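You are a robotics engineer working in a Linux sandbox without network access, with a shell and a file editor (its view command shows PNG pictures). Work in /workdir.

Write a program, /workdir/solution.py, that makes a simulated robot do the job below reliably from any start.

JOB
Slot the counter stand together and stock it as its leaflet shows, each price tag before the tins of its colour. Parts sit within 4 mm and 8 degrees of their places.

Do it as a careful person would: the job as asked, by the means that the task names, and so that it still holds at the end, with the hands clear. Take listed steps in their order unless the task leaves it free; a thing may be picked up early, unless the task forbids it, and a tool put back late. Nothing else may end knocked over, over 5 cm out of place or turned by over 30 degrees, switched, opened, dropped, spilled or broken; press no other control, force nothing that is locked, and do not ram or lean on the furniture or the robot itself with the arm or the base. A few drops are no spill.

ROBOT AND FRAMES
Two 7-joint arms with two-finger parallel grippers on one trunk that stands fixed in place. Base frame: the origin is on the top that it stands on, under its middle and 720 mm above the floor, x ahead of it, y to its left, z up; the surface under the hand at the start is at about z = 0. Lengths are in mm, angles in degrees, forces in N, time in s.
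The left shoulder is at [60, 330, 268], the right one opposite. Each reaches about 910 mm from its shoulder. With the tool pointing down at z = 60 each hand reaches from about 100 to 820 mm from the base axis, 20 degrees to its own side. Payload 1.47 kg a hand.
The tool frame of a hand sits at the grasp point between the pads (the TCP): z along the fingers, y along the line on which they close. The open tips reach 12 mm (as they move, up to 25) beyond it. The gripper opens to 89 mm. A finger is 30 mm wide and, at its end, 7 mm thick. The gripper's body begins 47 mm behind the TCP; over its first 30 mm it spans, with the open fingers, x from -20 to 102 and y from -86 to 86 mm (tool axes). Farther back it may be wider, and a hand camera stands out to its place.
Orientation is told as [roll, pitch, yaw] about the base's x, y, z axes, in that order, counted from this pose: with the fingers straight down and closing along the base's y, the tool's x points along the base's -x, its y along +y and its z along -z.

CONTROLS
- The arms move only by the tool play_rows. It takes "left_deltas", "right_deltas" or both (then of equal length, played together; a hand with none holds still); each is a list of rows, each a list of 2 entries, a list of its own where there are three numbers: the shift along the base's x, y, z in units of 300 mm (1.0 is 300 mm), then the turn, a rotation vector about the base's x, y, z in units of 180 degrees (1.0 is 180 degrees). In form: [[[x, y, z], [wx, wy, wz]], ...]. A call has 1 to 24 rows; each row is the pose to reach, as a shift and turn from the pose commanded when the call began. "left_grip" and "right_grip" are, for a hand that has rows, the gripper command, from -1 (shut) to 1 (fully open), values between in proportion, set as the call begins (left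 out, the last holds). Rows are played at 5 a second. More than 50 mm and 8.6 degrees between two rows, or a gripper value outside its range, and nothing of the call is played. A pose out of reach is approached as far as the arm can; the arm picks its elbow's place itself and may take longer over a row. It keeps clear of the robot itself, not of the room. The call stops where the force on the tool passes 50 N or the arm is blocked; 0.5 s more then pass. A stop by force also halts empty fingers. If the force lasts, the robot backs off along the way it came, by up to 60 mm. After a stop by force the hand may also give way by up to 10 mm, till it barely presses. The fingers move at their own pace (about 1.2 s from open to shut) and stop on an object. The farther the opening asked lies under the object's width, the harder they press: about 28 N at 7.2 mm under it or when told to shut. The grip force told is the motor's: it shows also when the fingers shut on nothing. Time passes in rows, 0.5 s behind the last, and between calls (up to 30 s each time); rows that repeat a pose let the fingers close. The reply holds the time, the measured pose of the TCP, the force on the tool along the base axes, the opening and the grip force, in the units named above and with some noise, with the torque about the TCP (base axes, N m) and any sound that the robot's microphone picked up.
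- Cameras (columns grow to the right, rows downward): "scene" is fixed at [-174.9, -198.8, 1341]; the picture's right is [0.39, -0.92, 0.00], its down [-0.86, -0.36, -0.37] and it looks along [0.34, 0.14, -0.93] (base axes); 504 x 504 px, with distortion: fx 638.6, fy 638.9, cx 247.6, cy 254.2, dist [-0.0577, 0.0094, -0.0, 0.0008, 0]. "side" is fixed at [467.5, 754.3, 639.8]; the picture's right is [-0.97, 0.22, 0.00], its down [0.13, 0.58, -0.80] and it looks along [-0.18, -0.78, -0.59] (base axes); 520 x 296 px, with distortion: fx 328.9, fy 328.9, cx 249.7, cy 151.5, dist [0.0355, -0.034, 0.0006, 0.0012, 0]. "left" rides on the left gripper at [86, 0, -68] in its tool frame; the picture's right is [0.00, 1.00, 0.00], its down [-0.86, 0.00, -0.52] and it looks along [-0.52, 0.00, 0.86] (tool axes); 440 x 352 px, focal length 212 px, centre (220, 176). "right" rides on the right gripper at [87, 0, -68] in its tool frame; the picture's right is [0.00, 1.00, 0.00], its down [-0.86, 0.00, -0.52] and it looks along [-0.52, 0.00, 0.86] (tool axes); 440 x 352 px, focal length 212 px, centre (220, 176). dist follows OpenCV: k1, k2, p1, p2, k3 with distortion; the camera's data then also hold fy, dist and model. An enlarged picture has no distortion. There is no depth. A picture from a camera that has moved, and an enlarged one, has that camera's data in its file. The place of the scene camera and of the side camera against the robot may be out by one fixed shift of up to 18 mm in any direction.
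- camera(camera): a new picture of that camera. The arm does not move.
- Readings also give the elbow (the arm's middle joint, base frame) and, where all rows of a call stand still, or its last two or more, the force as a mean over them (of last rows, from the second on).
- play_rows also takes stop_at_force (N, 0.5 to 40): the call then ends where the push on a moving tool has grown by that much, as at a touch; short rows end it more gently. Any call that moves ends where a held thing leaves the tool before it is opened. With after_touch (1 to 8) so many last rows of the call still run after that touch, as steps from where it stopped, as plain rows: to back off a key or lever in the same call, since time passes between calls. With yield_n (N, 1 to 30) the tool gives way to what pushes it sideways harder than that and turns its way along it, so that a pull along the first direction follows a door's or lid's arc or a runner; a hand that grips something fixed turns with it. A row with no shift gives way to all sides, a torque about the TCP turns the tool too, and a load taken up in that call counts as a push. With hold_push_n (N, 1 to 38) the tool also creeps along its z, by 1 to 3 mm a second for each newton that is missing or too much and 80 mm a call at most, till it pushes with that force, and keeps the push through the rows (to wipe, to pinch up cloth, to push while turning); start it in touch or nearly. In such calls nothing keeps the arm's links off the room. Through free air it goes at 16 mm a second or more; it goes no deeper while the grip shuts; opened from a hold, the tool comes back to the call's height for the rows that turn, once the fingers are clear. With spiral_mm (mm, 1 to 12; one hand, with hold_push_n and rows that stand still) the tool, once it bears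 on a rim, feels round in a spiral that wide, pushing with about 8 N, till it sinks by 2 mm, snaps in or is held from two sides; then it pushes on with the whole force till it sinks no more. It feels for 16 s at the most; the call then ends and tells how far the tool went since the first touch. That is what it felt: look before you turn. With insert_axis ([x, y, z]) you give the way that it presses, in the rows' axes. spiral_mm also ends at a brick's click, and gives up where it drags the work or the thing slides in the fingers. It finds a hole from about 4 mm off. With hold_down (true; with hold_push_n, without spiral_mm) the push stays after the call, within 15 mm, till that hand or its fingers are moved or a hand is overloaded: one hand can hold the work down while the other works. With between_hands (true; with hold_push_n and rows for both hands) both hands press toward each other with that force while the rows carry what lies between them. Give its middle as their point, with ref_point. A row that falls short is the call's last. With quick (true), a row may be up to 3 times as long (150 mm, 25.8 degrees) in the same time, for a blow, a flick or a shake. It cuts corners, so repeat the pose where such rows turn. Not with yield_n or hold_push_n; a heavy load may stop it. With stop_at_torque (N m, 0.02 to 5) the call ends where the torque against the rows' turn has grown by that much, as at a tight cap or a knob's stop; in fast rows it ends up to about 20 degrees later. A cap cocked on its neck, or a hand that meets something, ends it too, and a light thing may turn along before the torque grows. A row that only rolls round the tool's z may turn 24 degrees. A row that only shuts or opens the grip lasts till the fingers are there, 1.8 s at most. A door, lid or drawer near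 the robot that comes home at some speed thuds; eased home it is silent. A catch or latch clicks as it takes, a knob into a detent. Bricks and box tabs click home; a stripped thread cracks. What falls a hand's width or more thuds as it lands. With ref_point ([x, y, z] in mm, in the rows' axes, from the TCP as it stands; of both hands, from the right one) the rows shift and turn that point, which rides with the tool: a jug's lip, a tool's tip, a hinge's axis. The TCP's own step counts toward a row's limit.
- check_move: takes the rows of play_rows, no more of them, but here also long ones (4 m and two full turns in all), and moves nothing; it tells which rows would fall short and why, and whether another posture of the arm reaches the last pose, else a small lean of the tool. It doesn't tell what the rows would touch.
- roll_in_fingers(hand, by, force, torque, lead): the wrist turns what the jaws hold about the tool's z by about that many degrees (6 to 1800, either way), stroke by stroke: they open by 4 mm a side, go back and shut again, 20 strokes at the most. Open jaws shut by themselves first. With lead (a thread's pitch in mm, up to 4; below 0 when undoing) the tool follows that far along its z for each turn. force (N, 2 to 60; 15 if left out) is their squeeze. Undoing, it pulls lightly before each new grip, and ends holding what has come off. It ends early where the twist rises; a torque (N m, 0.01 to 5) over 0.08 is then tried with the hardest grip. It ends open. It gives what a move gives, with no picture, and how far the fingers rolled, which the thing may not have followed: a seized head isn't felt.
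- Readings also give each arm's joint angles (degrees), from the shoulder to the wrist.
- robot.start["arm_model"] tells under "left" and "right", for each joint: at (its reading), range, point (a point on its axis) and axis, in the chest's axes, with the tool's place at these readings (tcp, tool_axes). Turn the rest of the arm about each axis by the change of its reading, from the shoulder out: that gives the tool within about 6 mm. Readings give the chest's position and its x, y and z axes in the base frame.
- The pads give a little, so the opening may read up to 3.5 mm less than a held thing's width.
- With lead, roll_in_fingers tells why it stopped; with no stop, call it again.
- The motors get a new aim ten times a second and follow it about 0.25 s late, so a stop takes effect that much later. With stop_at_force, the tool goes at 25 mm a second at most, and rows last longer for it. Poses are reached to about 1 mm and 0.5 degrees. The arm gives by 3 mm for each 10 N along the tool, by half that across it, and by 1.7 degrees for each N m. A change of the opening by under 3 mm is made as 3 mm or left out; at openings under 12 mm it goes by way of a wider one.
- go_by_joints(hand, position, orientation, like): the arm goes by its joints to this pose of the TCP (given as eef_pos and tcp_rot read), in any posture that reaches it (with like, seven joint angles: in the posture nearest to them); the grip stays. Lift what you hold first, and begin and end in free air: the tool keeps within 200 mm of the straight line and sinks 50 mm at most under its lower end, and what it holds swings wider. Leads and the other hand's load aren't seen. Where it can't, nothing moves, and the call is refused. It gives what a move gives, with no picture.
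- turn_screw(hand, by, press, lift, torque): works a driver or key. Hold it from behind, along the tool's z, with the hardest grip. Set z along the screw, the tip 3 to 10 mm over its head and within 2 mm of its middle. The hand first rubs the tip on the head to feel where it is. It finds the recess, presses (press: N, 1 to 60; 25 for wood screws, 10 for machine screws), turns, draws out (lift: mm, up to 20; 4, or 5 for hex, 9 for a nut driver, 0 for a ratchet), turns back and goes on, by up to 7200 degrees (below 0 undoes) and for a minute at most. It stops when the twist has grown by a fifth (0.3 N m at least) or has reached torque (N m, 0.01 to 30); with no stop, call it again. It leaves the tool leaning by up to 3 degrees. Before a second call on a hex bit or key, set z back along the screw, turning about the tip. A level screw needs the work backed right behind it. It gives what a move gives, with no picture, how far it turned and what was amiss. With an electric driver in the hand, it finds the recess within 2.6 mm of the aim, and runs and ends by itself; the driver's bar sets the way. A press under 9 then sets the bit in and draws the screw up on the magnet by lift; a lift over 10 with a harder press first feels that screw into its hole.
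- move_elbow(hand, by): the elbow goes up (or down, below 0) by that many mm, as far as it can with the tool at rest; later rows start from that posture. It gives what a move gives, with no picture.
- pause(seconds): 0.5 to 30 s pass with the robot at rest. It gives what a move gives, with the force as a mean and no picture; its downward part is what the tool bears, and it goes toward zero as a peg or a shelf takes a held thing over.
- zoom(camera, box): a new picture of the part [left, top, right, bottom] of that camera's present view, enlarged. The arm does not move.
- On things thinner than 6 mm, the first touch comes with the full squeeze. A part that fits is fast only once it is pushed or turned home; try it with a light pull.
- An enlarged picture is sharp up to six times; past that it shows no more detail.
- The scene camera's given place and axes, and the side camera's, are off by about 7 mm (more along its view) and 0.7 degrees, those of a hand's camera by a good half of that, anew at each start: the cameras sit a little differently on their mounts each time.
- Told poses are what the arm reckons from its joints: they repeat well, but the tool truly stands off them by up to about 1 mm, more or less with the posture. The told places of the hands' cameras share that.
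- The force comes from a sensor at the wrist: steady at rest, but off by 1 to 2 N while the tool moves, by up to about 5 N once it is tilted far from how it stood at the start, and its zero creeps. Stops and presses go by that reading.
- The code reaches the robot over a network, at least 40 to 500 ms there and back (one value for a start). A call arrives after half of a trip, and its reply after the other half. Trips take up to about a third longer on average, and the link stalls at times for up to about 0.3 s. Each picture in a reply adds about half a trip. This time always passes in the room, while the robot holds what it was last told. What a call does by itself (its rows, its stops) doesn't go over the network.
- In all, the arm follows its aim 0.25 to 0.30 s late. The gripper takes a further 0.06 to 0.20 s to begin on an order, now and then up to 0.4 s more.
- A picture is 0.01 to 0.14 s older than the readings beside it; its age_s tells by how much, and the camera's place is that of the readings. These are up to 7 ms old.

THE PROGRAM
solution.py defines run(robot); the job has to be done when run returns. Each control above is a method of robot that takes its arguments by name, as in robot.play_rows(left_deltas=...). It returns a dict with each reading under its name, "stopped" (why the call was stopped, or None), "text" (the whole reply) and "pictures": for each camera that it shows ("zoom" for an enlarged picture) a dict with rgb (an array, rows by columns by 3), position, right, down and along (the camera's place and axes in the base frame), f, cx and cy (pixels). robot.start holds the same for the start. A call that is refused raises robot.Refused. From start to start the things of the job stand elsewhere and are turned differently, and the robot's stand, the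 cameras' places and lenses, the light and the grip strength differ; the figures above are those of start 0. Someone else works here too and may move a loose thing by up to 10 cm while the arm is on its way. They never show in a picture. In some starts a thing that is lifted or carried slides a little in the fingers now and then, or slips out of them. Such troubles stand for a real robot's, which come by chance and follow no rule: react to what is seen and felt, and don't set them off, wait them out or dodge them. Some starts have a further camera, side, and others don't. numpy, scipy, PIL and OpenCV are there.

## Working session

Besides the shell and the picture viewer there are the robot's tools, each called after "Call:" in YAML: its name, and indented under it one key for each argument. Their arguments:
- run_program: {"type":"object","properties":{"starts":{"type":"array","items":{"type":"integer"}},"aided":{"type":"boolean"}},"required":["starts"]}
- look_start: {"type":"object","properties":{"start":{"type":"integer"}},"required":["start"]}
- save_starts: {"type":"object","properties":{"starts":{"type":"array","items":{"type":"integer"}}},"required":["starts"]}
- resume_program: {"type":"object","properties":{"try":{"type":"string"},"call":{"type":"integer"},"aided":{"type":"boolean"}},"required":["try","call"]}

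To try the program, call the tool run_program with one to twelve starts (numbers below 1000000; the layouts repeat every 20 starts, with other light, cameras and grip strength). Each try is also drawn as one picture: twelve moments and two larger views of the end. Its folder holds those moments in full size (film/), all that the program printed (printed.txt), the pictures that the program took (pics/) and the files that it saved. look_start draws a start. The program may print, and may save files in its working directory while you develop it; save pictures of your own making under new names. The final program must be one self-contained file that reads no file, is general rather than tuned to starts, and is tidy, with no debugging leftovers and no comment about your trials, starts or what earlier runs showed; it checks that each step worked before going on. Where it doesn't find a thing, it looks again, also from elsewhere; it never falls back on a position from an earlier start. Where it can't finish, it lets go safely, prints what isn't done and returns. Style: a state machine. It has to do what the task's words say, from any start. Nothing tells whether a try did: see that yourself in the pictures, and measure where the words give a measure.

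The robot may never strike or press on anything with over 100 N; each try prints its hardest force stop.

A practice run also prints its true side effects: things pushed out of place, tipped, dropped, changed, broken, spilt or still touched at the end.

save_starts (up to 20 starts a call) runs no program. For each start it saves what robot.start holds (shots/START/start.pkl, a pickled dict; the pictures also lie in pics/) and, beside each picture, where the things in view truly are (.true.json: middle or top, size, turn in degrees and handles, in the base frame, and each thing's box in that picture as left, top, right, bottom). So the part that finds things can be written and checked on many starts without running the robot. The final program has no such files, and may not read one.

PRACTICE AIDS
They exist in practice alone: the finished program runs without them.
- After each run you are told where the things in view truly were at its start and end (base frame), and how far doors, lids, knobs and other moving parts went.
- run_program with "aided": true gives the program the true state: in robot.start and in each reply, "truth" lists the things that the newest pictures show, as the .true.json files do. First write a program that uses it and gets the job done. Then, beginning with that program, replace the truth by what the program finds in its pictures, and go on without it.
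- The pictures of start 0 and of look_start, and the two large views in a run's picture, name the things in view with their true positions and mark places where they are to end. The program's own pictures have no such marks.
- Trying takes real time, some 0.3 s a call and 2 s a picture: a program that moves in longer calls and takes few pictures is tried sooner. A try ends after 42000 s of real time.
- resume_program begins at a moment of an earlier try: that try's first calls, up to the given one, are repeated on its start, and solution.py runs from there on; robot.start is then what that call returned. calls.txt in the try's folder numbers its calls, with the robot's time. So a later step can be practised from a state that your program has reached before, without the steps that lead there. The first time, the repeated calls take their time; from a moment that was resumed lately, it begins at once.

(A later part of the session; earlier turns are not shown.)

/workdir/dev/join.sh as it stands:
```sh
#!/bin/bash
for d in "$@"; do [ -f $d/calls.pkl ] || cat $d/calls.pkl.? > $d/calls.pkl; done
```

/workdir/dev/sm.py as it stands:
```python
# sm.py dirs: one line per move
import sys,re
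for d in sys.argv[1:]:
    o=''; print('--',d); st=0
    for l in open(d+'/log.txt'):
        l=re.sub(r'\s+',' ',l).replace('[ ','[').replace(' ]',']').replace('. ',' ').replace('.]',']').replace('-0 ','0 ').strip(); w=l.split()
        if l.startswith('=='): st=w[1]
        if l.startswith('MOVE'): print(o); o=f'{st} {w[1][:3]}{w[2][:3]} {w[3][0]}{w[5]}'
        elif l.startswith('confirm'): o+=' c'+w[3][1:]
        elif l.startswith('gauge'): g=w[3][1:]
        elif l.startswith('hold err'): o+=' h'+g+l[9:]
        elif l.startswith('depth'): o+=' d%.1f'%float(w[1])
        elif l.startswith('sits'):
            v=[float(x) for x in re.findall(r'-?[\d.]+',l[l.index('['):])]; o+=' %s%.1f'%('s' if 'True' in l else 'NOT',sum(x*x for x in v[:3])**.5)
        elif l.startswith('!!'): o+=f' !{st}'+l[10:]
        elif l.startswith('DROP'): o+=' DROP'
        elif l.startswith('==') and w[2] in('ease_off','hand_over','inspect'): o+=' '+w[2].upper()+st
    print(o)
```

```bash
cd /workdir && cat src/80_layout.py
```

```text
# ------------------------------------------------------------------ layout

SLANTS = apply(yaws(np.arange(0, 360, 45)), [(0.7, 0, 1)])[:, 0]  # directions to look down from


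def tilted(circle_part, step, tilts):
    """Turns with each of the tilts about a part's length, at headings over so many degrees."""
    return (yaws(np.arange(0, circle_part, step))[:, None] @ pose_of(turn=np.outer(tilts, X))).reshape(-1, 4, 4)


def levelled(pose):
    """The pose turned the least way, so that one of its axes stands upright."""
    axis = pose[:3, np.abs(pose[2, :3]).argmax()]
    axis = axis * np.sign(axis[2])
    return pose_of(pose[:3, 3], unit(np.cross(axis, Z)) * angle(axis, Z)) @ moved(pose, -pose[:3, 3])


def around(place, reach, height):
    """Points that fill a box on the table round a place."""
    return grid(span(reach, reach), span(reach, reach), (2, height)) + place * [1, 1, 0]


def edge_points(body, most=60):
    return apply(body.pose, body.shape.dots[thinned(len(body.shape.dots), most)])


def resting_play(part):
    """How far a part at rest may well be off from where it was seen, in its own six directions."""
    level = np.sqrt(1 - np.minimum(part.pose[2, :3] ** 2, 1))
    turns = {TIN: (0.5, 0.5, 0), TAG: (3, 1, 3)}.get(part.shape, (1, 0.4, 0.6))
    return np.r_[0.8 + 2.2 * level, turns]


def slid(tool, hold, reach):
    """Poses to which a part may have slid and turned between the pads."""
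    steps = reach * grid(span(1, 0.125), [0], span(1, 0.15), [0], span(1, 0.125), [0])
    return tool @ pose_of(steps[:, :3] + 12 * Z, steps[:, 3:]) @ pose_of(-12 * Z) @ hold


def held_play(hold):
    """The same for a part in the fingers, which can slide and turn between the pads."""
    across = np.minimum(np.abs(hold[1, :3]), 1)
    return np.r_[2 + 3 * np.sqrt(1 - across**2), 0.5 + 2.5 * across]


class Layout:
    """The things of the job, and the ways to find them."""

    AREA = np.array([[110, -560], [560, 560]])
    # The merits of a thing that is gone, that is where it should be, that a search may take, and beyond doubt.
    ABSENT, SURE, FOUND, PLAIN = 0.13, 0.3, 0.37, 0.55
    FOOT_PLAY = np.array([6, 6, 6, 0.6, 0.6, 3])
    CAMERA_PLAY, STATION_PLAY = np.repeat([9, 0.8], 3), np.repeat([0.6, 0.08], 3)

    def __init__(self, cell):
        self.cell = cell
        self.foot, self.leaflet = Body("stand foot", FOOT, "grey"), Body("leaflet", LEAFLET, "paper")
        self.rack, self.tray = Body("board rack", RACK, "wood"), Body("tray", TRAY, "grey")
        self.crates, self.carton = Body("crates", CRATES, "blue"), Body("carton", CARTON)
        self.boards = [Body("header board", CROSS["header"], "brown"),
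                       Body("side board", SIDE, "red"), Body("side board", SIDE, "red"),
                       Body("middle board", CROSS["middle"], "orange"), Body("front board", CROSS["front"], "cream")]
        self.tins = [Body(f"{flavour} tin", TIN, flavour) for flavour in FLAVOURS * 2]
        self.tags = [Body(f"{flavour} tag", TAG, flavour) for flavour in FLAVOURS]
        self.parts = self.boards + self.tins + self.tags
        cell.bodies += [self.foot, self.leaflet, self.rack, self.tray, self.crates, self.carton, *self.parts]
        self.overview, self.flavours, self.last_seen, self.missing = [], None, {}, set()

    def places(self, step, heights=(0,), near=None, reach=0):
        """Places all over the work area, or round one place."""
        low, high = self.AREA if near is None else near[:2] + [[-reach], [reach]]
        return grid(np.arange(low[0], high[0], step), np.arange(low[1], high[1], step), heights)

    def find(self, views, body, places, turns, play, tries=4, sure=SURE):
        """Search for a body; it is left out of the model if it isn't found."""
        body.base = None
        found = search(views, body, self.cell.known(), places, turns, play, tries) > sure
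        if not found:
            body.pose = None
        return found

    def wider_looks(self):
        """The wide views of the work area, again and again, each time with one more from elsewhere."""
        yield self.overview
        for y, side in ((0, 0.5), (-280, 0.3), (280, -0.3), (0, -0.5), (-280, -0.2), (280, 0.2)):
            station = self.cell.look(around(np.array([330, y, 0]), 170, 60), [(-0.3, side, 1)])
            self.overview += self.cell.shoot(station)
            yield self.overview

    def from_two_sides(self, points, towards, grain=0.5):
        """Views of the points from about one of the directions, and from the far side of that."""
        first = self.cell.look(points, towards)
        views = self.cell.shoot(first, points, grain)
        back = 0.6 * unit((points.mean(0) - first.pose[:3, 3]) * [1, 1, 0]) + Z
        return views + self.cell.shoot(self.cell.look(points, apply(yaws([-60, 0, 60]), [back])[:, 0]), points, grain)

    # the foot and the cameras

    def find_anywhere(self, body, headings):
        if not any(self.find(views, body, self.places(10), yaws(headings), np.array([9, 9, 0, 0, 0, 5]), 6,
                             max(0.42 - 0.04 * looks, self.SURE)) for looks, views in enumerate(self.wider_looks())):
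            raise Unseen(f"the {body.name} is not to be seen")

    def take_overview(self):
        for arm in self.cell.arms.values():
            arm.park()
        self.overview = self.cell.shoot(self.cell.station("scene"), grid(*self.AREA.T, [0]))

    def sight_foot(self, station):
        """Close views of the foot, where its corners show in the first, and how much better it fits turned about."""
        foot, start, results = self.foot, self.foot.pose, []
        wide = self.cell.shoot(station, around(foot.place, 260, 40), 3)
        station.camera.balance(wide[0])
        for turn in (0, 180):
            merit = search(wide, foot, self.cell.known(), self.places(7, near=start[:3, 3], reach=100),
                           yaws(heading(start) + turn + span(6, 6)), self.FOOT_PLAY, sunk=40)
            results.append((merit, foot.pose @ pose_of(turn=turn * Z)))
        merit, foot.pose = best_of(results)
        if merit < self.SURE:
            foot.pose = start
            return []
        views = self.cell.shoot(station, foot.corners)
        corners = views[0].pixels(apply(foot.pose, FOOT_BOX))
        foot.pose = pose_of(foot.place * [1, 1, 0], heading(foot.pose) * Z)
        return [(views, corners, results[1][0] - results[0][0])]

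    def walk_round_foot(self):
        """Sightings of the foot by the scene camera, and by each hand's camera from three sides."""
        sightings = self.sight_foot(self.cell.station("scene"))
        if not sightings:
            self.overview = [view for view in self.overview if view.camera.name in HANDS]
        for arm in self.cell.arms.values():
            for towards in ((0, 0.7, 1), (-0.55, 0, 1), (0, -0.7, 1))[::SENSE[arm.hand]]:
                station = self.cell.look(edge_points(self.foot), [towards], [arm])
                sightings += self.sight_foot(station)
                self.overview += self.cell.shoot(station)
                if not sightings:
                    raise Unseen("the stand's foot is lost from sight")
            arm.park()
        return sightings

    def foot_corners(self, views):
        """Where the foot's corners show in the first view, as these views alone have it."""
        foot, start = self.foot, self.foot.pose
        climb(views, foot, [foot], 0.6 * self.FOOT_PLAY)
        fit(views, [foot], [foot], {foot: self.FOOT_PLAY})
        corners, foot.pose = views[0].pixels(apply(foot.pose, FOOT_BOX)), start
        return corners

    def align(self, play, views, corners):
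        """Move the foot and the cameras until its corners show there in the views; returns each view's miss."""
        starts = [thing.pose for thing in play]

        def misses(state):
            for (thing, scale), start, step in zip(play.items(), starts, state.reshape(-1, 6)):
                thing.pose = start @ pose_of(*(scale * step).reshape(2, 3))
            points = apply(self.foot.pose, FOOT_BOX)
            return np.array([(view.pixels(points) - pixels) * view.pixel_size(self.foot.place)
                             for view, pixels in zip(views, corners)])

        best = least_squares(lambda state: np.append(state, misses(state)), np.zeros(6 * len(play)), loss="soft_l1")
        return norm(misses(best.x)).mean(-1)

    def calibrate(self):
        """Look at the foot from several sides, to learn where it is and how each camera sits."""
        foot = self.foot
        sightings, corners, votes = zip(*self.walk_round_foot())
        firsts = [views[0] for views in sightings]
        play = {foot: np.array([20, 20, 0, 0, 0, 5]), **{view.camera: self.CAMERA_PLAY for view in firsts}}
        self.align(play, firsts, corners)
        foot.pose = foot.pose @ pose_of(turn=180 * (sum(votes) > 0) * Z)
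        misses = self.align(play, firsts, [self.foot_corners(views) for views in sightings])
        agreed = [views for views, miss in zip(sightings, misses) if miss < 3]
        if any([views[0].camera.name for views in agreed].count(hand) < 2
               or apart(np.eye(4), self.cell.cameras[hand].pose)[1] > 3 for hand in HANDS):
            raise Unseen("the views of the stand's foot don't agree")
        views = sum(agreed, [])
        fit(views, [foot], [foot], {**play, **{view.station: self.STATION_PLAY for view in views}}, (1.5, 1, 0.7))

    # the surroundings

    def read_leaflet(self):
        """Find the leaflet and read from it the flavours' order, left to right."""
        cell, leaflet = self.cell, self.leaflet
        places = grid(np.arange(380, 620, 7), np.arange(-200, 460, 7), [0])
        poses = (pose_of(places)[:, None] @ yaws(span(16, 8) - 90)).reshape(-1, 4, 4)
        for views in self.wider_looks():
            if read_plan_view(views, leaflet, cell.known(), poses)[1] > 0.3:
                points = apply(leaflet.pose @ SHEET, grid((-100, 210), (0, 200), [1]))
                close = cell.shoot(cell.look(points, [(leaflet.pose @ SHEET)[:3, 2] + Z]), points, 1.2)
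                steps = grid(span(24, 3), span(24, 3), [0], [0], [0], span(12, 4))
                near = leaflet.pose @ pose_of(steps[:, :3], steps[:, 3:])
                self.flavours, score = read_plan_view(close, leaflet, cell.known(), near)
                if score > 0.5:
                    climb(close + views, leaflet, cell.known(), np.array([8, 14, 0, 0, 0, 7]))
                    return
            leaflet.pose = None
        raise Unseen("the leaflet is not to be read")

    def find_crates(self):
        """Place the crates where the views turn blue across their edges."""
        poses = pose_of(grid(np.arange(320, 560, 5), np.arange(-520, -40, 5), [0]), -90 * Z)
        inward, scores = 10 * CRATES.ways[:, [1, 0, 2]], 0
        for view in self.overview:
            blue = cv2.morphologyEx(np.float32(view.likeness("blue") > 0.3), cv2.MORPH_CLOSE, np.ones((15, 15)))
            clear = (1 - blue) * open_pixels(view, self.crates, self.cell.known(), 0)
            scores += (view.read(blue, apply(poses, CRATES.dots + inward))
                       * view.read(clear, apply(poses, CRATES.dots - inward))).mean(-1)
        if scores.max() > 0.3:
            self.crates.pose = self.carton.pose = poses[scores > 0.9 * scores.max()].mean(0)

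    def find_surroundings(self):
        self.read_leaflet()
        self.find_crates()
        self.find_anywhere(self.rack, np.arange(-180, 0, 7.5))
        self.cell.keep_out = [HEAD, LOW_ZONE]

    # loose parts

    def ways_to_rest(self, part, near, reach):
        """How a part may rest, the likeliest first: places, turns, play, and a bonus to its merit."""
        def anywhere(step, heights):
            return self.places(step, heights, near, reach)

        half = part.shape.high
        if part in self.last_seen:
            last = self.last_seen[part]
            yield last[:3, 3] + grid(span(9, 3), span(9, 3), span(4, 4)), moved(last, -last[None, :3, 3]), 3 * ANY_WAY, 0.02
        if part.shape is TIN:
            yield anywhere(6, [half[2] + 2]), yaws([-90]), (5, 5, 2, 0.5, 0.5, 0), 0.08
            yield anywhere(7, [half[1] + 2]), tilted(180, 12, [90]), (5, 2, 5, 2, 7, 0), 0
        elif part.shape is TAG:
            rail = grid(span(100, 3), [RAIL_Y], [RAIL_TOP + TAG_BRIDGE - half[2]])
            yield apply(self.tray.pose, rail), yaws([heading(self.tray.pose)]), (3, 2, 1, 1, 0.3, 1), 0.1
            yield anywhere(5, [half[2] + 2]), tilted(180, 15, [0]), (4, 4, 2, 1, 0.3, 8), 0.04
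            yield anywhere(5, [half[1] + 2]), tilted(180, 15, [90]), (4, 2, 4, 1, 8, 0.3), 0.04
            yield anywhere(5, [half[2]]), tilted(180, 15, (-60, -30, 30, 60)), (4, 4, 4, 15, 6, 10), 0
        else:
            rows = apply(self.rack.pose, grid(span(120, 6), span(100, 3), [RACK_TOP + half[2]]))
            ways = heading(self.rack.pose) + np.array([0, 180] if part.shape is SIDE else [0])
            yield rows, yaws(*(way + span(4, 2) for way in ways)), (5, 2.5, 0.5, 0.3, 0.2, 1), 0.1
            yield anywhere(10, [half[1] + 2]), tilted(360, 8, (-90, 90)), (8, 2, 8, 1, 5, 1), 0
            yield anywhere(10, [RIB_TOP - 10, RIB_TOP + 2]), tilted(360, 8, (-90, 90)), (8, 10, 8, 10, 5, 7), -0.01
        if part in self.last_seen or part in self.missing:
            for low in (10, 70):
                yield anywhere(12, low + np.arange(0, 60, 12)), ANY_TURN, np.repeat([min(0.3 * norm(half), 9), 10], 3), -0.04

    def find_part(self, views, part, near=None, reach=0):
        """Search for a part round a place, or all over the work area."""
        results, part.base = [(0, None)], None
        for places, turns, play, bonus in self.ways_to_rest(part, near, reach):
            merit = search(views, part, self.cell.known(), places, turns, np.array(play))
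            if merit > self.FOUND:
                doubtful = part in self.last_seen and merit < self.PLAIN
                results.append((merit + (min(bonus, 0.02) if doubtful else bonus), part.pose))
            if bonus >= 0.08 and merit + bonus > self.PLAIN + 0.2 * (part in self.last_seen):
                break
        part.pose = best_of(results)[1]
        return part.pose is not None

    def find_boards(self):
        views = self.from_two_sides(apply(self.rack.pose, grid((-130, 130), (-100, 100), (8, 130))),
                                    [(-0.15, 0.45, 1), (-0.15, -0.45, 1)])
        for board in self.boards:
            self.find_part(views, board)
        climb(views, self.rack, self.cell.known(), np.array([9, 9, 0, 0, 0, 2]))
        self.reconcile(views, [self.rack, *self.boards])

    def find_goods(self):
        for views in self.wider_looks():
            found = [tin.place for tin in self.tins if self.find_part(views, tin)]
            if len(found) > 2:
                break
        else:
            raise Unseen("the tins are not to be seen")
        middle = np.mean(found, 0) * [1, 1, 0] - 30 * X
        views = self.from_two_sides(middle + grid((-130, 110), (-140, 170), (12, 60)), [(0, 0.4, 1), (0, -0.4, 1)])
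        views += [view for view in self.overview if view.camera.name == "scene"]
        for tin in self.tins:
            if tin.pose is None or not self.confirm(views, tin, np.array([3, 3, 2, 0.3, 0.3, 0])):
                self.find_part(views, tin, middle, 230)
        self.find_tray(views, middle)
        self.reconcile(views, [self.tray, *self.tins])
        for tag in self.tags:
            self.find_part(views, tag, self.tray.place, 230)

    def find_tray(self, views, near):
        """Its rail hardly shows, so the tins tell which way it faces: they stand towards its back."""
        tray, play = self.tray, np.array([8, 8, 0, 0, 0, 4])
        if not self.find(views, tray, self.places(8, near=near, reach=80), yaws(np.arange(-180, 0, 6)), play, 4, 0.2):
            raise Unseen("the tray is not to be seen")
        if sum(apply(inv(tray.pose), tin.place)[1] for tin in self.tins if tin.pose is not None) < 0:
            tray.pose = tray.pose @ pose_of(turn=180 * Z)
            climb(views, tray, self.cell.known(), play / 2)

    def reconcile(self, views, bodies):
        """Fit the bodies and the places of the cameras together, so that the views agree."""
        bodies = [body for body in bodies if body.pose is not None]
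        fit(views, bodies, self.cell.known(), {**{view.station: 2 * self.STATION_PLAY for view in views},
                                               **{body: resting_play(body) for body in bodies}}, (3, 2, 1.5, 1))

    def lose(self, part):
        """Take a part out of the model, and remember where to look for it."""
        self.last_seen[part], self.cell.keep_out = part.pose, [HEAD, LOW_ZONE]
        part.base = None
        part.pose = None

    def confirm(self, views, part, play):
        """Fit a part to the views; it counts as lost if they don't show it about where it should be."""
        start = part.pose
        if climb(views, part, self.cell.known(), play) > self.SURE:
            if part.shape is TIN and part in self.last_seen and upside_down(views, part, self.cell.known()):
                part.pose = part.pose @ pose_of(turn=180 * X)
            return True
        part.pose = start
        self.lose(part)
        return False

    def audit(self, views):
        """Lose each loose part that the views should show but don't, or whose rack has moved; True if there is none."""
        bodies, start = self.cell.known(), self.rack.pose
        loose = [part for part in self.cell.standing() if part in self.parts and part.base is None]
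        if set(loose) & set(self.boards) and share_in_sight(views, self.rack, bodies) > 0.1:
            self.follow(views, self.rack)
        missing = [part for part in loose if part in self.boards and apart(start, self.rack.pose)[0] > 6
                   or share_in_sight(views, part, bodies) > 0.2
                   and evidence(views, part, bodies, part.pose[None], 2).prod() < self.ABSENT**2]
        for part in missing:
            self.lose(part)
        return not missing

    def follow(self, views, body):
        """Search round its place for a thing that holds parts, in case it has been moved."""
        bodies = self.cell.known()
        merit, start = climb(views, body, bodies, np.array([3, 3, 0, 0, 0, 1])), body.pose
        if search(views, body, bodies, self.places(6, near=body.place, reach=115),
                  yaws(heading(start) + span(40, 5)), np.array([5, 5, 0, 0, 0, 3])) < max(merit + 0.08, 0.25):
            body.pose = start

    def look_round(self, part):
        """Look closely where a part was last seen, for it and for all that has been moved; True if it is found."""
        holder = self.rack if part in self.boards else self.tray
        near = self.last_seen.get(part, holder.pose)[:3, 3]
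        views = self.from_two_sides(around(near, 150, 70), CHANCE.permutation(SLANTS)[:3] + 0.4 * Z)
        self.audit(views)
        for body in (self.foot, self.rack, self.tray):
            if share_in_sight(views, body, self.cell.known()) > 0.4:
                self.follow(views, body)
        for lost in self.parts:
            if lost is part or lost.own_pose is None and lost not in self.missing:
                self.find_part(views, lost, near, 220)
                if lost.pose is not None and norm((lost.place - near)[:2]) > 130 and not self.stands_ready(lost):
                    self.lose(lost)
        return part.pose is not None

    def seek(self, part):
        """Look for a lost part where it was last seen, and then all over the work area."""
        for arm in self.cell.arms.values():
            arm.rise()
        last = self.last_seen.get(part)
        if self.look_round(part) or self.last_seen.get(part) is not last and self.look_round(part):
            return
        self.missing.add(part)
        self.take_overview()
        for views in self.wider_looks():
            if self.find_part(views, part):
                self.lose(part)
                if self.look_round(part):
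                    self.missing.remove(part)
                    break
        self.overview = []

    def study(self, part):
        """Look closely at the ends of a part that lies about, to learn just how it lies and which way up."""
        cell, views, half = self.cell, [], part.shape.high
        length = np.eye(3)[half.argmax()]
        for end in (-length, length):
            face = apply(part.pose, (half.max() + 1) * end + 0.7 * grid(*[span(1, 1)] * 3) * half * (1 - length))
            views += cell.shoot(cell.look(face, [0.7 * part.pose[:3, :3] @ end + Z]),
                                apply(part.pose, part.shape.corners + 6 * unit(part.shape.corners)))
        results, stations = [], {view.station: self.STATION_PLAY for view in views}
        for level, turn in itertools.product((False, True), [0] if part.shape in (TIN, SIDE) else (0, 180)):
            part.pose = best_of(results or [(0, part.pose)])[1] @ pose_of(turn=turn * X)
            if level:
                part.pose = levelled(part.pose)
            turns = 0.3 + 4 * np.abs(part.pose[2, :3]) if level else (8, 4, 4)
            climb(views, part, cell.known(), np.r_[4, 4, 5, turns])
            fit(views, [part], cell.known(), {part: np.r_[3, 3, 3, turns], **stations})
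            merit = evidence(views, part, cell.known(), part.pose[None], 0.3).mean()
            results.append((merit + (0.03 * part.pose[2, 2] + 0.04 * level) * (part.shape is TAG), part.pose))
        part.pose = best_of(results)[1]
        if part.shape is TIN:
            part.pose = frame(part.place, Z + 0.01 * X, part.pose[:3, 2])
        return self.confirm(views, part, 0.3 * ANY_WAY)

    def squared(self, part):
        """The part's pose without the slight tilt that its measurement may have."""
        level = levelled(part.pose)
        return level if apart(level, part.pose)[1] < 4.5 else part.pose

    def stands_ready(self, part):
        """Whether a part stands upright; a tag has to be on the tray's rail as well."""
        pose = inv(self.tray.pose) @ part.pose
        return pose[2, 2] > 0.97 and (part.shape is not TAG or abs(pose[1, 3] - RAIL_Y) < 4 and pose[2, 3] > 21)

    def loose(self, name):
        return [part for part in self.cell.known() if part.name == name and part.base is None]

    def update(self, name):
        """Find what is lost, and make sure of the next part if it lies about."""
        for part in 2 * self.parts:
            if part.own_pose is None and (part.name == name or part not in self.missing):
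                self.seek(part)
        if not self.loose(name):
            raise Unseen(f"the {name} is not to be seen")
        self.cell.keep_out = [HEAD]
        for part in self.loose(name):
            if not self.stands_ready(part) and not self.study(part):
                raise Unseen(f"the {name} is not where it was")

    # the stand

    def built(self):
        return [self.foot] + [part for part in self.parts if part.base is self.foot]

    def register(self, views):
        """Shift the stand to where the first view has it, and the other views, which count too, to agree with that."""
        bodies, shifts, scores = self.cell.known(), grid(span(8, 1), span(8, 1), [0]), {}
        for view, body in itertools.product(views, self.built()):
            length = len(view.outline(body, bodies)[0]) * body.shape.step
            edges = evidence([view], body, bodies, moved(body.pose, shifts), 1)[0]
            scores[view.station] = scores.get(view.station, 100) + length * edges
        first, trust = scores.pop(views[0].station), 1 - 0.3 * np.tanh((norm(shifts[:, None] - shifts) / 4) ** 2)
        joint = first + sum((trust * score).max(-1) for score in scores.values())
        best = (joint * (1 - 0.015 * norm(shifts))).argmax()
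        self.foot.pose = moved(self.foot.pose, shifts[best])
        for station, score in scores.items():
            station.pose = moved(station.pose, shifts[best] - shifts[(trust[best] * score).argmax()])

    def stand_shows(self, views):
        """Fit the stand to the views; True if they show it about where it should be."""
        foot, bodies = self.foot, self.cell.known()
        self.register(views)
        fit(views, self.built(), bodies, {foot: np.array([3, 3, 0.5, 0, 0, 0.6])}, (2.5, 1.5))
        merits = [merit_of(views, body, bodies) for body in self.built() if share_in_sight(views, body, bodies) > 0.1]
        return bool(merits) and max(np.median(merits), merits[0] - 0.1) > self.SURE

    def follow_foot(self, views):
        """Make sure where the stand is; it may have been moved."""
        foot = self.foot
        foot.pose = start = pose_of(foot.place * [1, 1, 0], heading(foot.pose) * Z)
        if not self.stand_shows(views):
            self.follow(views, foot)
            if not self.stand_shows(views):
                foot.pose = start
                raise Unseen("the stand is not where it was")

    def look_at_stand(self, aside):
        """Views of all that is built, from the front, or so much aside of it, and from behind."""
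        self.follow_foot(self.cell.shoot(self.cell.look(around(self.foot.place, 190, 60), [Z])))
        points = np.vstack([edge_points(body, 16) for body in self.built()])
        return self.anchored(self.from_two_sides(points, [self.foot.pose[:3, :3] @ (aside, -0.7, 1)]))

    def frames(self, views):
        """The play of the stand and of the views, in the frame of the first view."""
        stations = {view.station: self.STATION_PLAY / 2 for view in views if view.station is not views[0].station}
        return {self.foot: np.array([0.25, 0.25, 0.15, 0.03, 0.03, 0.15]), **stations}

    def anchored(self, views):
        """The views, after they and the stand have been brought to agree."""
        self.register(views)
        fit(views, self.built(), self.cell.known(), self.frames(views), (2.5, 1.5, 1))
        return views

    def gauge(self, views, part, play, poses=()):
        """Measure a part against the stand in anchored views; returns the part's merit."""
        bodies = self.cell.known()
        results = [(climb(views, part, bodies, scope) + bonus, part.pose)
                   for scope, bonus in ((play / 4, 0.02), (play, 0), (play + 3, -0.03))]
        if len(poses):
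            scan(views, part, bodies, poses, 1.5)
            results.append((climb(views, part, bodies, play / 2) - 0.02, part.pose))
        part.pose = best_of(results)[1]
        fit(views, [*self.built(), part], bodies, {**self.frames(views), part: play / 2}, (1.5, 1, 0.7))
        return merit_of(views, part, bodies)
```

```bash
cd /workdir && cat dev/raw.sh dev/s3.sh dev/mk.py; ls runs | tail -8; cat dev/hook.py
```

```text
#!/bin/bash
# raw.sh dir from to: all notes but zooms and joint moves
awk "/^== $2 /,/^== $3 /" $1/log.txt | grep -v 'zoom\|^search' | grep -v '^# [0-9]* go_b.*\] *\(OFF [0-9]*\)\? *$' | sed 's/\[ */[/g; s/ *\]/]/g; s/\. / /g; s/\.\]/]/g; s/stopped in row.*the for.*/STOP/; s/ t [0-9.]*//; s/\(gap [0-9.]*\) \[[^]]*\]/\1/; s/ play//' | tr -s ' ' | cut -c1-${4:-150}
#!/bin/bash
# s3.sh [n]: a short account of the last runs
cd /workdir; D=$(ls -d runs/*|tail -${1:-3}); dev/join.sh $D >/dev/null 2>&1
python3 dev/sm.py $D | sed 's/\[[^]]*\]//g' | cut -c1-220 | paste -sd'|' | sed 's/|--/\n--/g' | tr -s ' '
# mk.py [runs/dir:state[:python]]... [python statements...]: builds solution.py with the hook, optionally resuming saved jobs
import sys,pickle,subprocess
R={}; rest=[]
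for a in sys.argv[1:]:
    if not a.startswith('runs/'): rest.append(a); continue
    d,s,*code=a.split(':',2); j=pickle.load(open(d+'/jobs.pkl','rb'))[int(s)]
    t=float(open(d+'/calls.txt').read().split('\n')[j[1]-1].split()[1]); R[t]=(j,code[0] if code else 'pass'); print('resume',d[5:],j[0],'call',j[1],'t',t)
open('/tmp/hook_x.py','w').write(open('/workdir/dev/hook.py').read()+f'_RESUME={R!r}\nJob.MOST_SETBACKS={4 if R else 12}\n'+'\n'.join(rest)+'\n')
subprocess.run(['/workdir/dev/build.sh','/tmp/hook_x.py'])
049_start97
049_start98
050_start112
050_start116
050_start99
051_start106
051_start108
051_start132

# ---- development hook
import pickle as _pk, time as _tm, traceback as _tb
_LOG=[]
def note(*a):
    _LOG.append(' '.join(np.array2string(np.asarray(x),precision=1,suppress_small=True,max_line_width=300) if isinstance(x,np.ndarray) else (f'{x:.2f}' if isinstance(x,float) else str(x)) for x in a))
    if _ECHO: print(_LOG[-1])
_ECHO=False
def support(views, body, bodies):
    """What shares of the body's edges and of its skin the views bear out, and what share they see."""
    edges = np.concatenate([view.match(body, bodies, 0.8)[2] for view in views])
    skin = apply(body.pose, body.shape.skin)
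    colour = np.concatenate([view.read(view.likeness(body.colour), skin[view.sees(skin, bodies, body)])
                             for view in views])
    return edges.sum() / max(len(edges), 1), colour.sum() / max(len(colour), 1), len(edges) / len(body.shape.dots)


def _six(p): return np.r_[p[:3,3],Rotation.from_matrix(p[:3,:3]).as_euler('xyz',degrees=True)]
def _pack(r):
    r=dict(r); r['pictures']={k:{**p,'rgb':cv2.imencode('.png',np.asarray(p['rgb']))[1]} for k,p in (r.get('pictures') or {}).items()}; return r
class _Rec:
    def __init__(s,robot): s._r=robot; s.start=robot.start; s.Refused=robot.Refused; s.calls=[('start',{},_pack(robot.start))]
    def __getattr__(s,name):
        def f(**kw):
            try: r=getattr(s._r,name)(**kw)
            except s.Refused as e: s.calls.append((name,kw,str(e))); note('#',len(s.calls)-1,name,'REFUSED',e); raise
            s.calls.append((name,kw,_pack(r)))
            h=kw.get('hand') or ('left' if 'left_deltas' in kw else 'right' if 'right_deltas' in kw else None)
            if name=='zoom': note('#',len(s.calls)-1,'zoom',kw['camera'],int(r['pictures']['zoom']['f']))
            if h and name!='check_move':
                j=np.array(r[h+'_joint angles'])
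                note('#',len(s.calls)-1,name[:4],h[0],'t',r['time_s'],np.array(r[h+'_eef_pos']),np.array(r[h+'_tcp_rot']),'F',np.array(r[h+'_ft_force']),'gap',r[h+'_finger_gap'],j.round().astype(int),('OFF %d'%np.abs(j-kw['like']).max() if 'like' in kw and np.abs(j-kw['like']).max()>4 else ''),(r['stopped'] or '')[:60],*[l for l in r['text'].split('\n') if 'sound' in l or 'heard' in l])
            return r
        return f
_search=search
def search(views,body,*a,**k):
    t=_tm.process_time(); m=_search(views,body,*a,**k); note('search',body.name,len(views),'merit',float(m),_six(body.pose),np.array(support(views,body,[*{*a[0],body}]))*100,'cpu',_tm.process_time()-t); return m
_rpv=read_plan_view
def read_plan_view(v,l,*a):
    r=_rpv(v,l,*a); note('plan view',r[0],float(r[1]),_six(l.pose)); return r
_CELL=[]; _STATES=[]
_ci=Cell.__init__
def _init(s,robot): _ci(s,robot); _CELL.append(s)
Cell.__init__=_init
def snap(label):
    c=_CELL[-1]; _STATES.append((label,len(getattr(c.robot,'calls',[])),{n:(k.pose,k.cast) for n,k in c.cameras.items()},[(b.name,None if b.own_pose is None else b.pose,b.base is not None) for b in c.bodies]))
def _wrap_state(name):
    f=getattr(Job,name)
    def g(s):
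        snap(name); _keep(s,name); m=s.move; note('==',len(_STATES)-1,name,'t',s.cell.readings['time_s'],m.part.name if m and name not in('choose','inspect') else '')
        try: r=f(s)
        except Setback as e: note('!! SETBACK',e); raise
        m=s.move
        if name=='choose' and r is State.REACH: note('MOVE',m.part.name,m.arm.hand,'cost',int(m.cost),_six(m.part.pose),'->',m.seat.name if m.seat else _six(m.goal),'grip',_six(m.grip@DOWN))
        if name=='aim': note('hold err',_six(m.grip@m.arm.hold))
        if name in('press','set_down'): note('depth',float((m.part.pose-m.goal)[2,3]))
        return r
    setattr(Job,name,g)
for _s in State:
    if _s.value: _wrap_state(_s.value)
_gauge=Layout.gauge
def _gauge2(s,v,part,*a): r=_gauge(s,v,part,*a); note('  gauge',part.name,float(r),len(v)); return r
Layout.gauge=_gauge2
_sits=Job.sits
def _sits2(s,part,seat): r=_sits(s,part,seat); (r or __import__('sys')._getframe(2).f_code.co_name!='<genexpr>') and note('sits',part.name,r,_six(inv(s.layout.foot.pose@seat.pose)@part.pose)); return r
Job.sits=_sits2
_climb=climb
def climb(views,body,bodies,*a):
    import sys
    p=body.pose; m=_climb(views,body,bodies,*a); who=sys._getframe(1).f_code.co_name
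    if who not in('search','gauge'): note(' ',who+'0'*(who=='gauge'),body.name,float(m),_six(inv(p)@body.pose),(np.array(support(views,body,bodies))*100).astype(int))
    return m
import io as _io
_NAMED={k:v for k,v in list(globals().items()) if isinstance(v,Shape) or (isinstance(v,type) and v.__module__==Job.__module__)}
_NAMED.update({'CROSS'+k:v for k,v in CROSS.items()}); _NAMED.update({'State.'+k.name:k for k in State})
_IDS={id(v):k for k,v in _NAMED.items()}
def _plain(x,memo):
    if id(x) in _IDS: return ('N',_IDS[id(x)])
    if isinstance(x,(list,tuple,set)): return ('L',type(x),[_plain(y,memo) for y in x])
    if isinstance(x,dict): return ('D',[(_plain(k,memo),_plain(v,memo)) for k,v in x.items() if not(isinstance(k,str) and k=='pictures')])
    if id(type(x)) in _IDS:
        if id(x) not in memo:
            memo[id(x)]=None
            memo[id(x)]=(_IDS[id(type(x))],{k:_plain(v,memo) for k,v in vars(x).items() if k not in('robot','overview','rgb','maps','edge_maps','crests','chroma','brightness','slopes','screens')})
        return ('O',id(x))
    return ('V',x)
def _keep(job,name):
    memo={}; top=_plain(job,memo); _JOBS.append((name,_BASE+len(job.cell.robot.calls)-1,_pk.dumps((top,memo))))
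def _revive(blob,robot):
    top,memo=_pk.loads(blob); objs={k:object.__new__(_NAMED[v[0]]) for k,v in memo.items()}
    def f(x): return _NAMED[x[1]] if x[0]=='N' else x[1](map(f,x[2])) if x[0]=='L' else {f(k):f(v) for k,v in x[1]} if x[0]=='D' else objs[x[1]] if x[0]=='O' else x[1]
    for k,v in memo.items(): vars(objs[k]).update({a:f(b) for a,b in v[1].items()})
    job=f(top); job.cell.robot=robot; job.cell.margin=1; job.planner and setattr(job.planner,'askew',False); job.layout and setattr(job.layout,'overview',[]); _CELL.append(job.cell); return job
_JOBS=[]; _BASE=0; _RESUME=None; _DROPS={}; _STOP=None; _MORE=1
class _Halt(BaseException): pass
_carry=Job.carry
def _carry2(s):
    """_DROPS: name -> list of shares of the way at which the fingers open"""
    m=s.move; arm=m.arm
    if _DROPS and m.seat:
        share=_DROPS.pop(0)
        if isinstance(share,tuple):
            tools=pose_of(share[:3])@yaws(share[3]+span(180,10)[np.argsort(np.abs(span(180,10)))])@pose_of(turn=share[4:7])@DOWN; J=posture(arm.hand,tools); J=J[~np.isnan(J[:,0])]
            arm.travel(J[arm.rooms(J,True).min(0)>15][0]); note('DROP',m.part.name,_six(m.part.pose)); arm.set_gap(m.width+20); arm.set_gap(0); raise Setback('dropped')
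        if share is not None:
            follow=Arm.follow
            def part_way(a,way):
                if a is not arm: return follow(a,way)
                t=share*(len(way)-1); k=min(int(t),len(way)-2); follow(a,np.vstack([way[:k+1],way[k]+(t-k)*(way[k+1]-way[k])]))
                note('DROP',m.part.name,_six(m.part.pose)); a.set_gap(m.width+12); a.set_gap(0); raise Setback('dropped')
            Arm.follow=part_way
            try: s.hover(m.goal,inv(arm.hold))
            finally: Arm.follow=follow
    return _carry(s)
Job.carry=_carry2
_choose=Job.choose
def _choose2(s):
    if _STOP is not None and sum(x.part is not None for x in s.seats)>=_STOP: snap('choose'); _keep(s,'choose'); raise _Halt
    return _choose(s)
Job.choose=_choose2
def run(robot):
    rec=_Rec(robot)
    try:
        if _RESUME:
            j,code=_RESUME[min(_RESUME,key=lambda t:abs(t-robot.start['time_s']))]; exec(code+f';_BASE={j[1]}',globals()); job=_revive(j[2],rec)
            if _MORE: globals()['_STOP']=sum(x.part is not None for x in job.seats)+_MORE
            job.setbacks=0; job.run(State(j[0]))
        else: Job(rec).run()
    except _Halt: pass
    except Exception: note(_tb.format_exc()); print(_tb.format_exc()[-700:])
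    finally:
        import resource; note('rss',resource.getrusage(0).ru_maxrss//1000,'cpu',int(_tm.process_time()))
        snap('end'); _pk.dump(_STATES,open('states.pkl','wb')); _pk.dump(_JOBS,open('jobs.pkl','wb'))
        open('log.txt','w').write('\n'.join(_LOG)+'\n'); b=_pk.dumps(rec.calls)
        for k in range(0,len(b),35000000): open('calls.pkl'+('.%d'%(k//35000000))*(len(b)>35000000),'wb').write(b[k:k+35000000])
```

```bash
cd /workdir && cut -c1-220 runs/051_start106/printed.txt | head -60
```

```text
Setback: the header board did not come to rest.
Setback: the header board did not come to rest.
Setback: the header board did not come to rest.
Setback: the header board did not come to rest.
Setback: the header board did not come to rest.
Setback: the header board did not come to rest.
Setback: the header board did not come to rest.
Setback: the header board did not come to rest.
Setback: the header board did not come to rest.
Setback: the header board did not come to rest.
Setback: the header board did not come to rest.
Setback: the header board did not come to rest.
Not done: side board, header board, middle board, front board, strawberry tag, pandan tag, vanilla tag, strawberry tin, pandan tin, vanilla tin, strawberry tin, pandan tin, vanilla tin
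```

```bash
cd /workdir && dev/raw.sh runs/051_start106 11 22; echo; grep -n "header\|rack" runs/051_start106/*.json runs/051_start106/*.txt 2>/dev/null | grep -v log.txt | grep -v printed | head; ls runs/051_start106
```

```text
== 11 check side board
 gauge side board 0.67 2
sits side board True [-0.4 -0.4 -0.2 0.4 0.1 -0.1]
# 142 l [169.2 34.5 174.7] [-0.1 -0.1 -104.8] F [0.1 -0.3 -0.4] gap 12.80 
== 12 choose 
MOVE header board left cost 76 [403.4 290 85.5 0.1 -0 -90.1] -> [403.6 398.1 85.5 0.1 -0 -90.1] grip [0 0 64.6 0 0 -180]
== 13 reach header board
 follow board rack 0.70 [0 -0.7 0 0 0 -0.1] [98 84 17]
 confirm header board 0.49 [0.1 -0.8 -1.2 -0.3 0 -0] [94 48 24]
== 14 grasp header board
# 151 l [402.7 289.5 193.8] [0 0.2 89.8] F [0 -0.5 0.1] gap 12.80 
# 152 l [402.6 289.9 148.9] [0 0.2 89.8] F [-0.1 -0.3 -0.2] gap 12.80 
# 153 l [402.3 290 148.6] [0 0 89.9] F [-0.1 -0.4 0] gap 4.80 
== 15 shift header board
# 154 l [402.9 290 171.6] [0 0 89.8] F [-0.1 -0.5 -1.3] gap 4.80 
# 155 l [402.8 398.2 172.1] [0 0.1 89.9] F [-0.1 -1 0] gap 4.80 
== 16 set_down header board
# 156 l [403.5 398 172.1] [0 0 89.9] F [-0.3 -0.7 0.3] gap 4.80 STOP
!! SETBACK the header board did not come to rest
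== 17 recover header board
# 157 l [402.8 397.7 212] [0 0 89.8] F [-0.1 -0.7 -1.4] gap 4.80 
== 18 carry header board
== 19 set_down header board
# 159 l [402.6 397.6 172.1] [-0.1 0 89.9] F [-0.1 -0.8 0.3] gap 4.80 STOP
!! SETBACK the header board did not come to rest
== 20 recover header board
# 160 l [402.1 398.3 211.8] [0 0 89.8] F [-0.1 -0.6 -1.2] gap 4.80 
== 21 carry header board
== 22 set_down header board

calls.pkl
calls.txt
film
film.png
jobs.pkl
log.txt
pics
printed.txt
solution.py
states.pkl
```

```bash
cd /workdir && dev/raw.sh runs/051_start108 11 20; echo ...;  dev/raw.sh runs/051_start108 27 42
```

```text
== 11 check side board
 gauge side board 0.64 2
sits side board True [0.1 -0.2 0.1 -0.1 0.1 -0.1]
# 153 l [330.6 7.7 174.2] [0.3 -0.1 172.1] F [-0.1 0.1 -0.2] gap 12.70 
== 12 choose 
MOVE header board left cost 76 [403.3 189.4 85.2 -0.1 0 -90] -> [403.4 297.1 85.3 -0.1 0 -90] grip [0 0 64.6 0 0 0]
== 13 reach header board
 follow board rack 0.67 [-1.3 0.8 -0 0 0 -0.1] [98 84 16]
 confirm header board 0.47 [0.6 -1 0.2 -0.7 0.2 0.1] [92 54 35]
== 14 grasp header board
# 160 l [402.4 188.8 195] [-0.1 0 -89.8] F [0 0.2 0.3] gap 12.70 
# 161 l [402.5 189.3 149.4] [-0.1 0 -89.8] F [-0.1 0 0] gap 12.70 
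# 162 l [402.6 189.3 149.6] [-0.1 0 -89.9] F [0 0.3 0.1] gap 5.20 
== 15 shift header board
# 163 l [402.1 189 172.8] [-0.1 0 -89.8] F [0.1 0.1 -1] gap 4.80 
# 164 l [402.3 297.7 172.7] [-0.1 0 -89.8] F [0.4 0.1 -1.2] gap 4.80 
== 16 set_down header board
# 165 l [402.2 297.4 160.1] [-0.1 0 -89.8] F [0.2 0.1 -1.2] gap 4.80 
# 166 l [402.5 297.3 149.5] [-0.1 0 -89.8] F [0.6 0.4 0.2] gap 4.80 STOP
depth -0.37
== 17 release header board
# 167 l [402.5 297.3 149.4] [-0.1 0 -89.8] F [0.6 0.4 0] gap 12.70 
# 168 l [401.9 297 194.8] [0 0 -89.8] F [0.2 0.3 -0.1] gap 12.70 
== 18 check header board
 confirm header board 0.58 [2 -2.4 -0.3 -2.2 0.3 0.2] [93 69 23]
# 171 l [401.4 297 214.7] [0 0 -89.8] F [0.2 0.3 0.1] gap 12.70 
== 19 choose 
MOVE side board left cost 51 [359.2 189.4 64.6 -0 0 -90] -> side board grip [56 0 40.1 0 0 -180]
== 20 reach side board
...
== 27 check side board
 gauge side board 0.71 2
sits side board True [0.1 -0.5 -0 0.6 0 -0.2]
# 205 l [347 -207 192.5] [-0.1 0 172] F [0.4 -0.1 -0.2] gap 12.70 
== 28 choose 
MOVE header board left cost 25 [399.8 295.1 85 -2.2 0.3 -89.7] -> header board grip [0 0 64.6 0 0 0]
== 29 reach header board
 follow board rack 0.66 [-1.2 0.3 0 0 0 0] [86 77 38]
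 confirm header board 0.59 [-1.3 -3.6 -1.1 -2.4 -0.3 -0.1] [91 80 25]
== 30 grasp header board
# 211 l [405.4 296.4 193.7] [-4.8 0 -89.8] F [0.6 0.2 0.1] gap 12.70 
# 212 l [401.8 296.3 147.9] [-4.8 0 -89.8] F [0.4 0 -0.2] gap 12.70 
# 213 l [402 296.5 148.4] [-4.2 0 -89.8] F [0.4 0.5 -0.2] gap 5.20 
# 214 l [402 295.9 178.5] [-4.5 0 -89.8] F [0.6 -0.1 -4.6] gap 5.20 
# 215 l [401.4 296.6 203.7] [-4.5 0 -89.8] F [0.4 -0.2 -4.9] gap 5.20 
== 31 carry header board
== 32 aim header board
# 220 l [370.5 -105.8 274.3] [-0.1 0 -97.8] F [0.3 0 -1.1] gap 4.80 
 gauge header board 0.47 2
hold err [-15.9 0.9 2.2 0.4 17.1 -0.2]
== 33 lower header board
# 239 l [371 -106 302.9] [-0.1 0 -97.8] F [0 0.1 -0.8] gap 4.80 
# 240 l [374.9 -103 267.7] [-0.4 -17.2 -97.7] F [0.5 0.3 -0.8] gap 4.80 
# 241 l [374.6 -103 237.9] [-0.9 -16.8 -97.5] F [-0.6 -0.5 -0.4] gap 4.80 STOP
== 34 ease_off header board
# 242 l [374.4 -103 245.4] [-0.8 -16.8 -97.6] F [-0.8 0.2 -2.9] gap 4.80 
== 35 aim header board
 gauge header board 0.51 2
hold err [-14.6 0.5 2.4 -0 17.5 -0.5]
== 36 lower header board
# 247 l [375 -101 245.5] [-0.3 -17.9 -97.2] F [-2.3 0.6 -2.8] gap 5.20 
# 248 l [375.7 -101.8 240.5] [0 -18.4 -97.1] F [-1.5 -0.4 1] gap 5.20 STOP
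== 37 ease_off header board
# 249 l [375.7 -100.4 247.3] [0 -17.9 -97] F [-1 0.9 -1.5] gap 5.20 
== 38 aim header board
 gauge header board 0.49 2
hold err [-14.4 0.5 2.5 -0 17.5 -0.4]
== 39 lower header board
# 254 l [374.8 -100.9 247.7] [0.1 -17.7 -97.3] F [-1.3 0.6 -0.5] gap 5.20 
# 255 l [375.3 -102.6 237.8] [0.1 -17.1 -97.5] F [-2.5 -1.8 8.3] gap 5.20 
# 256 l [373.5 -102.9 237.3] [0.6 -17.4 -97.5] F [-1.4 -0.9 13.1] gap 5.20 
# 257 l [372.8 -105.5 235.1] [1 -18.2 -97.6] F [-2.8 -2.8 22.5] gap 5.20 
== 40 ease_off header board
# 258 l [372.4 -105.2 235.1] [0.9 -18.3 -97.6] F [-1.2 -5.4 12.4] gap 5.20 
== 41 aim header board
 gauge header board 0.50 2
hold err [-17.3 0.4 4.4 0 20.1 -0.4]
== 42 lower header board
```

View /workdir/runs/051_start106/film.png

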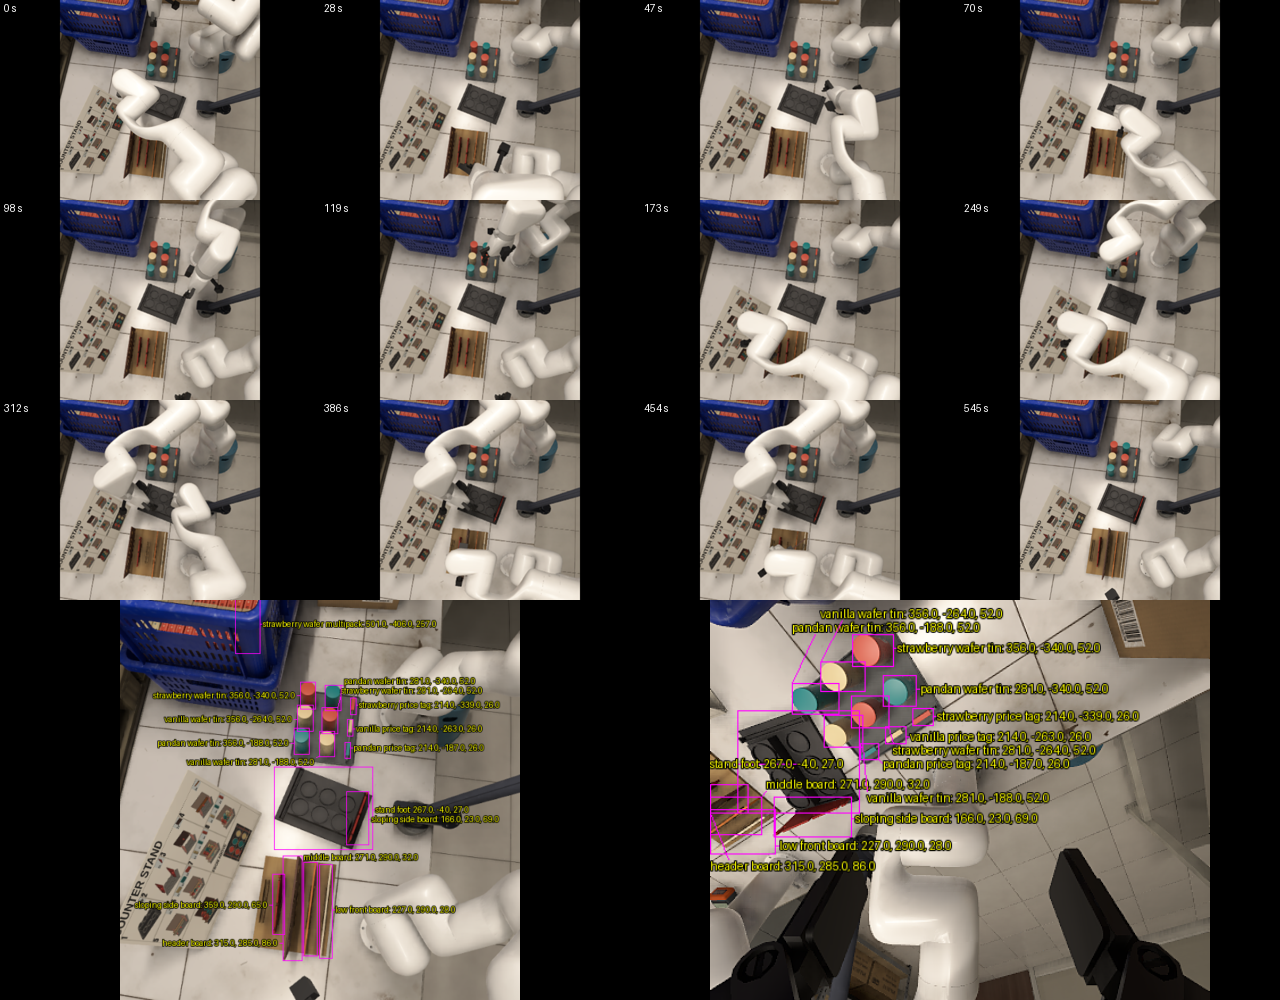

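```bash
cd /workdir && cat dev/rv.py; dev/raw.sh runs/051_start106 22 60 | grep -v '^==' | head -40
```

```text
# revive(dir,state) -> job, views of that run by (local) call number; uses the hook's notes
exec(open('/workdir/dev/lib.py').read()); exec(open('/workdir/dev/hook.py').read()); _ECHO=True; six=_six
def unpack(r):
    r=dict(r); r['pictures']={k:{**p,'rgb':cv2.imdecode(p['rgb'],-1)} for k,p in r['pictures'].items()}; return r
def revive(d,state):
    job=_revive(pickle.load(open(d+'/jobs.pkl','rb'))[state][2],None); cell=job.cell; cell.call=lambda *a,**k:None; at=dict(cell.readings); V={}; st=None
    for i,(name,kw,r) in enumerate(pickle.load(open(d+'/calls.pkl','rb'))):
        if isinstance(r,str): continue
        cell.readings.update(r)
        if name!='zoom': st=None; continue
        if st is None or st.camera.name!=kw['camera']: st=cell.station(kw['camera'])
        V[i]=(st,r)
    class Lazy(dict):
        def __getitem__(s,k):
            v=dict.__getitem__(s,k)
            if isinstance(v,tuple): v=s[k]=View(v[0],unpack(v[1])['pictures']['zoom'])
            return v
    cell.readings=at; return job,cell,job.layout,Lazy(V)
def show(views,shown,bodies,w=520,n=3,crop=None): stack([overlay(v,shown,bodies,w,crop=crop) for v in views],min(n,len(views)),'/workdir/my/m.png')
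import re
def zooms(d,state):
    S=pickle.load(open(d+'/states.pkl','rb')); C=pickle.load(open(d+'/calls.pkl','rb'))
    return [i for i in range(S[state][1],S[state+1][1]) if C[i][0]=='zoom']
# 162 l [402.9 398.2 172.1] [-0.1 0 89.9] F [0.2 -0.6 0.4] gap 4.80 STOP
!! SETBACK the header board did not come to rest
# 163 l [402.9 398.2 211.6] [0 0 89.8] F [-0.3 -0.6 -1.1] gap 4.80 
# 170 l [314.8 290.6 172.1] [-0.1 0 89.9] F [0 -0.1 0.2] gap 4.80 STOP
!! SETBACK the header board did not come to rest
# 171 l [314.5 290.7 212] [0 0 89.8] F [-0.4 -0.5 -1.1] gap 4.80 
# 179 l [315 290.5 172] [0 0 -90.4] F [0.1 -0.2 0.5] gap 4.80 STOP
!! SETBACK the header board did not come to rest
# 180 l [314.4 290.5 212.3] [0 0 -90.4] F [0.2 -0.8 -1.5] gap 4.80 
# 187 l [402.5 289.9 171.9] [-0.1 -0.1 90] F [0.4 0.1 0.4] gap 4.80 STOP
!! SETBACK the header board did not come to rest
# 188 l [402.7 289.7 212.5] [0 -0.1 90] F [-0.1 -0.8 -1] gap 4.80 
# 195 l [402.1 290.1 171.9] [0.1 0 -90] F [0.2 -0.5 0.2] gap 4.80 STOP
!! SETBACK the header board did not come to rest
# 196 l [402.8 290.1 211.3] [0 0.1 -90] F [-0.1 -0.7 -1.2] gap 4.80 
# 205 l [314.8 290.3 172] [-0.1 0 89.7] F [-0.5 -0.5 0.6] gap 4.80 STOP
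!! SETBACK the header board did not come to rest
# 206 l [314.3 290.1 212.6] [-0.2 0.1 89.7] F [-0.5 -0.5 -1.3] gap 4.80 
# 214 l [314.7 289.9 172.1] [0.1 0 -90.4] F [-0.3 -0.4 0.2] gap 4.80 STOP
!! SETBACK the header board did not come to rest
# 215 l [314.3 289.8 212.4] [0 -0.1 -90.4] F [-0.2 -0.6 -1.1] gap 4.80 
# 222 l [403 289.6 171.8] [0.1 -0.1 89.9] F [-0.7 -0.4 0] gap 4.80 STOP
!! SETBACK the header board did not come to rest
# 223 l [402.4 289.7 212.2] [0.1 -0.1 89.9] F [-0.7 -0.3 -1.4] gap 4.80 
# 231 l [403.1 289.9 171.8] [0.2 -0.1 -90.3] F [-0.6 -0.3 0.4] gap 4.80 STOP
!! SETBACK the header board did not come to rest
# 232 l [402.4 290.3 212.1] [0.3 -0.1 -90.2] F [-0.7 -0.8 -1.3] gap 4.80 
# 242 l [314.4 290.2 172] [-0.1 -0.1 89.7] F [0.1 0.2 0] gap 4.80 STOP
!! SETBACK the header board did not come to rest
# 244 l [314.6 290.2 171.9] [0 -0.2 89.7] F [-0.4 0 0.5] gap 4.80 STOP
# 245 l [314.7 290.2 171.9] [0 -0.2 89.7] F [-0.6 -0.5 -0.2] gap 12.80 
# 246 l [314.1 290.3 217.1] [-0.1 -0.2 89.7] F [-0.4 -0.6 -0.4] gap 12.80 
# 247 l [313.8 290.4 237] [0 -0.2 89.7] F [-0.4 -0.6 -0.4] gap 12.80 
rss 558 cpu 166
```

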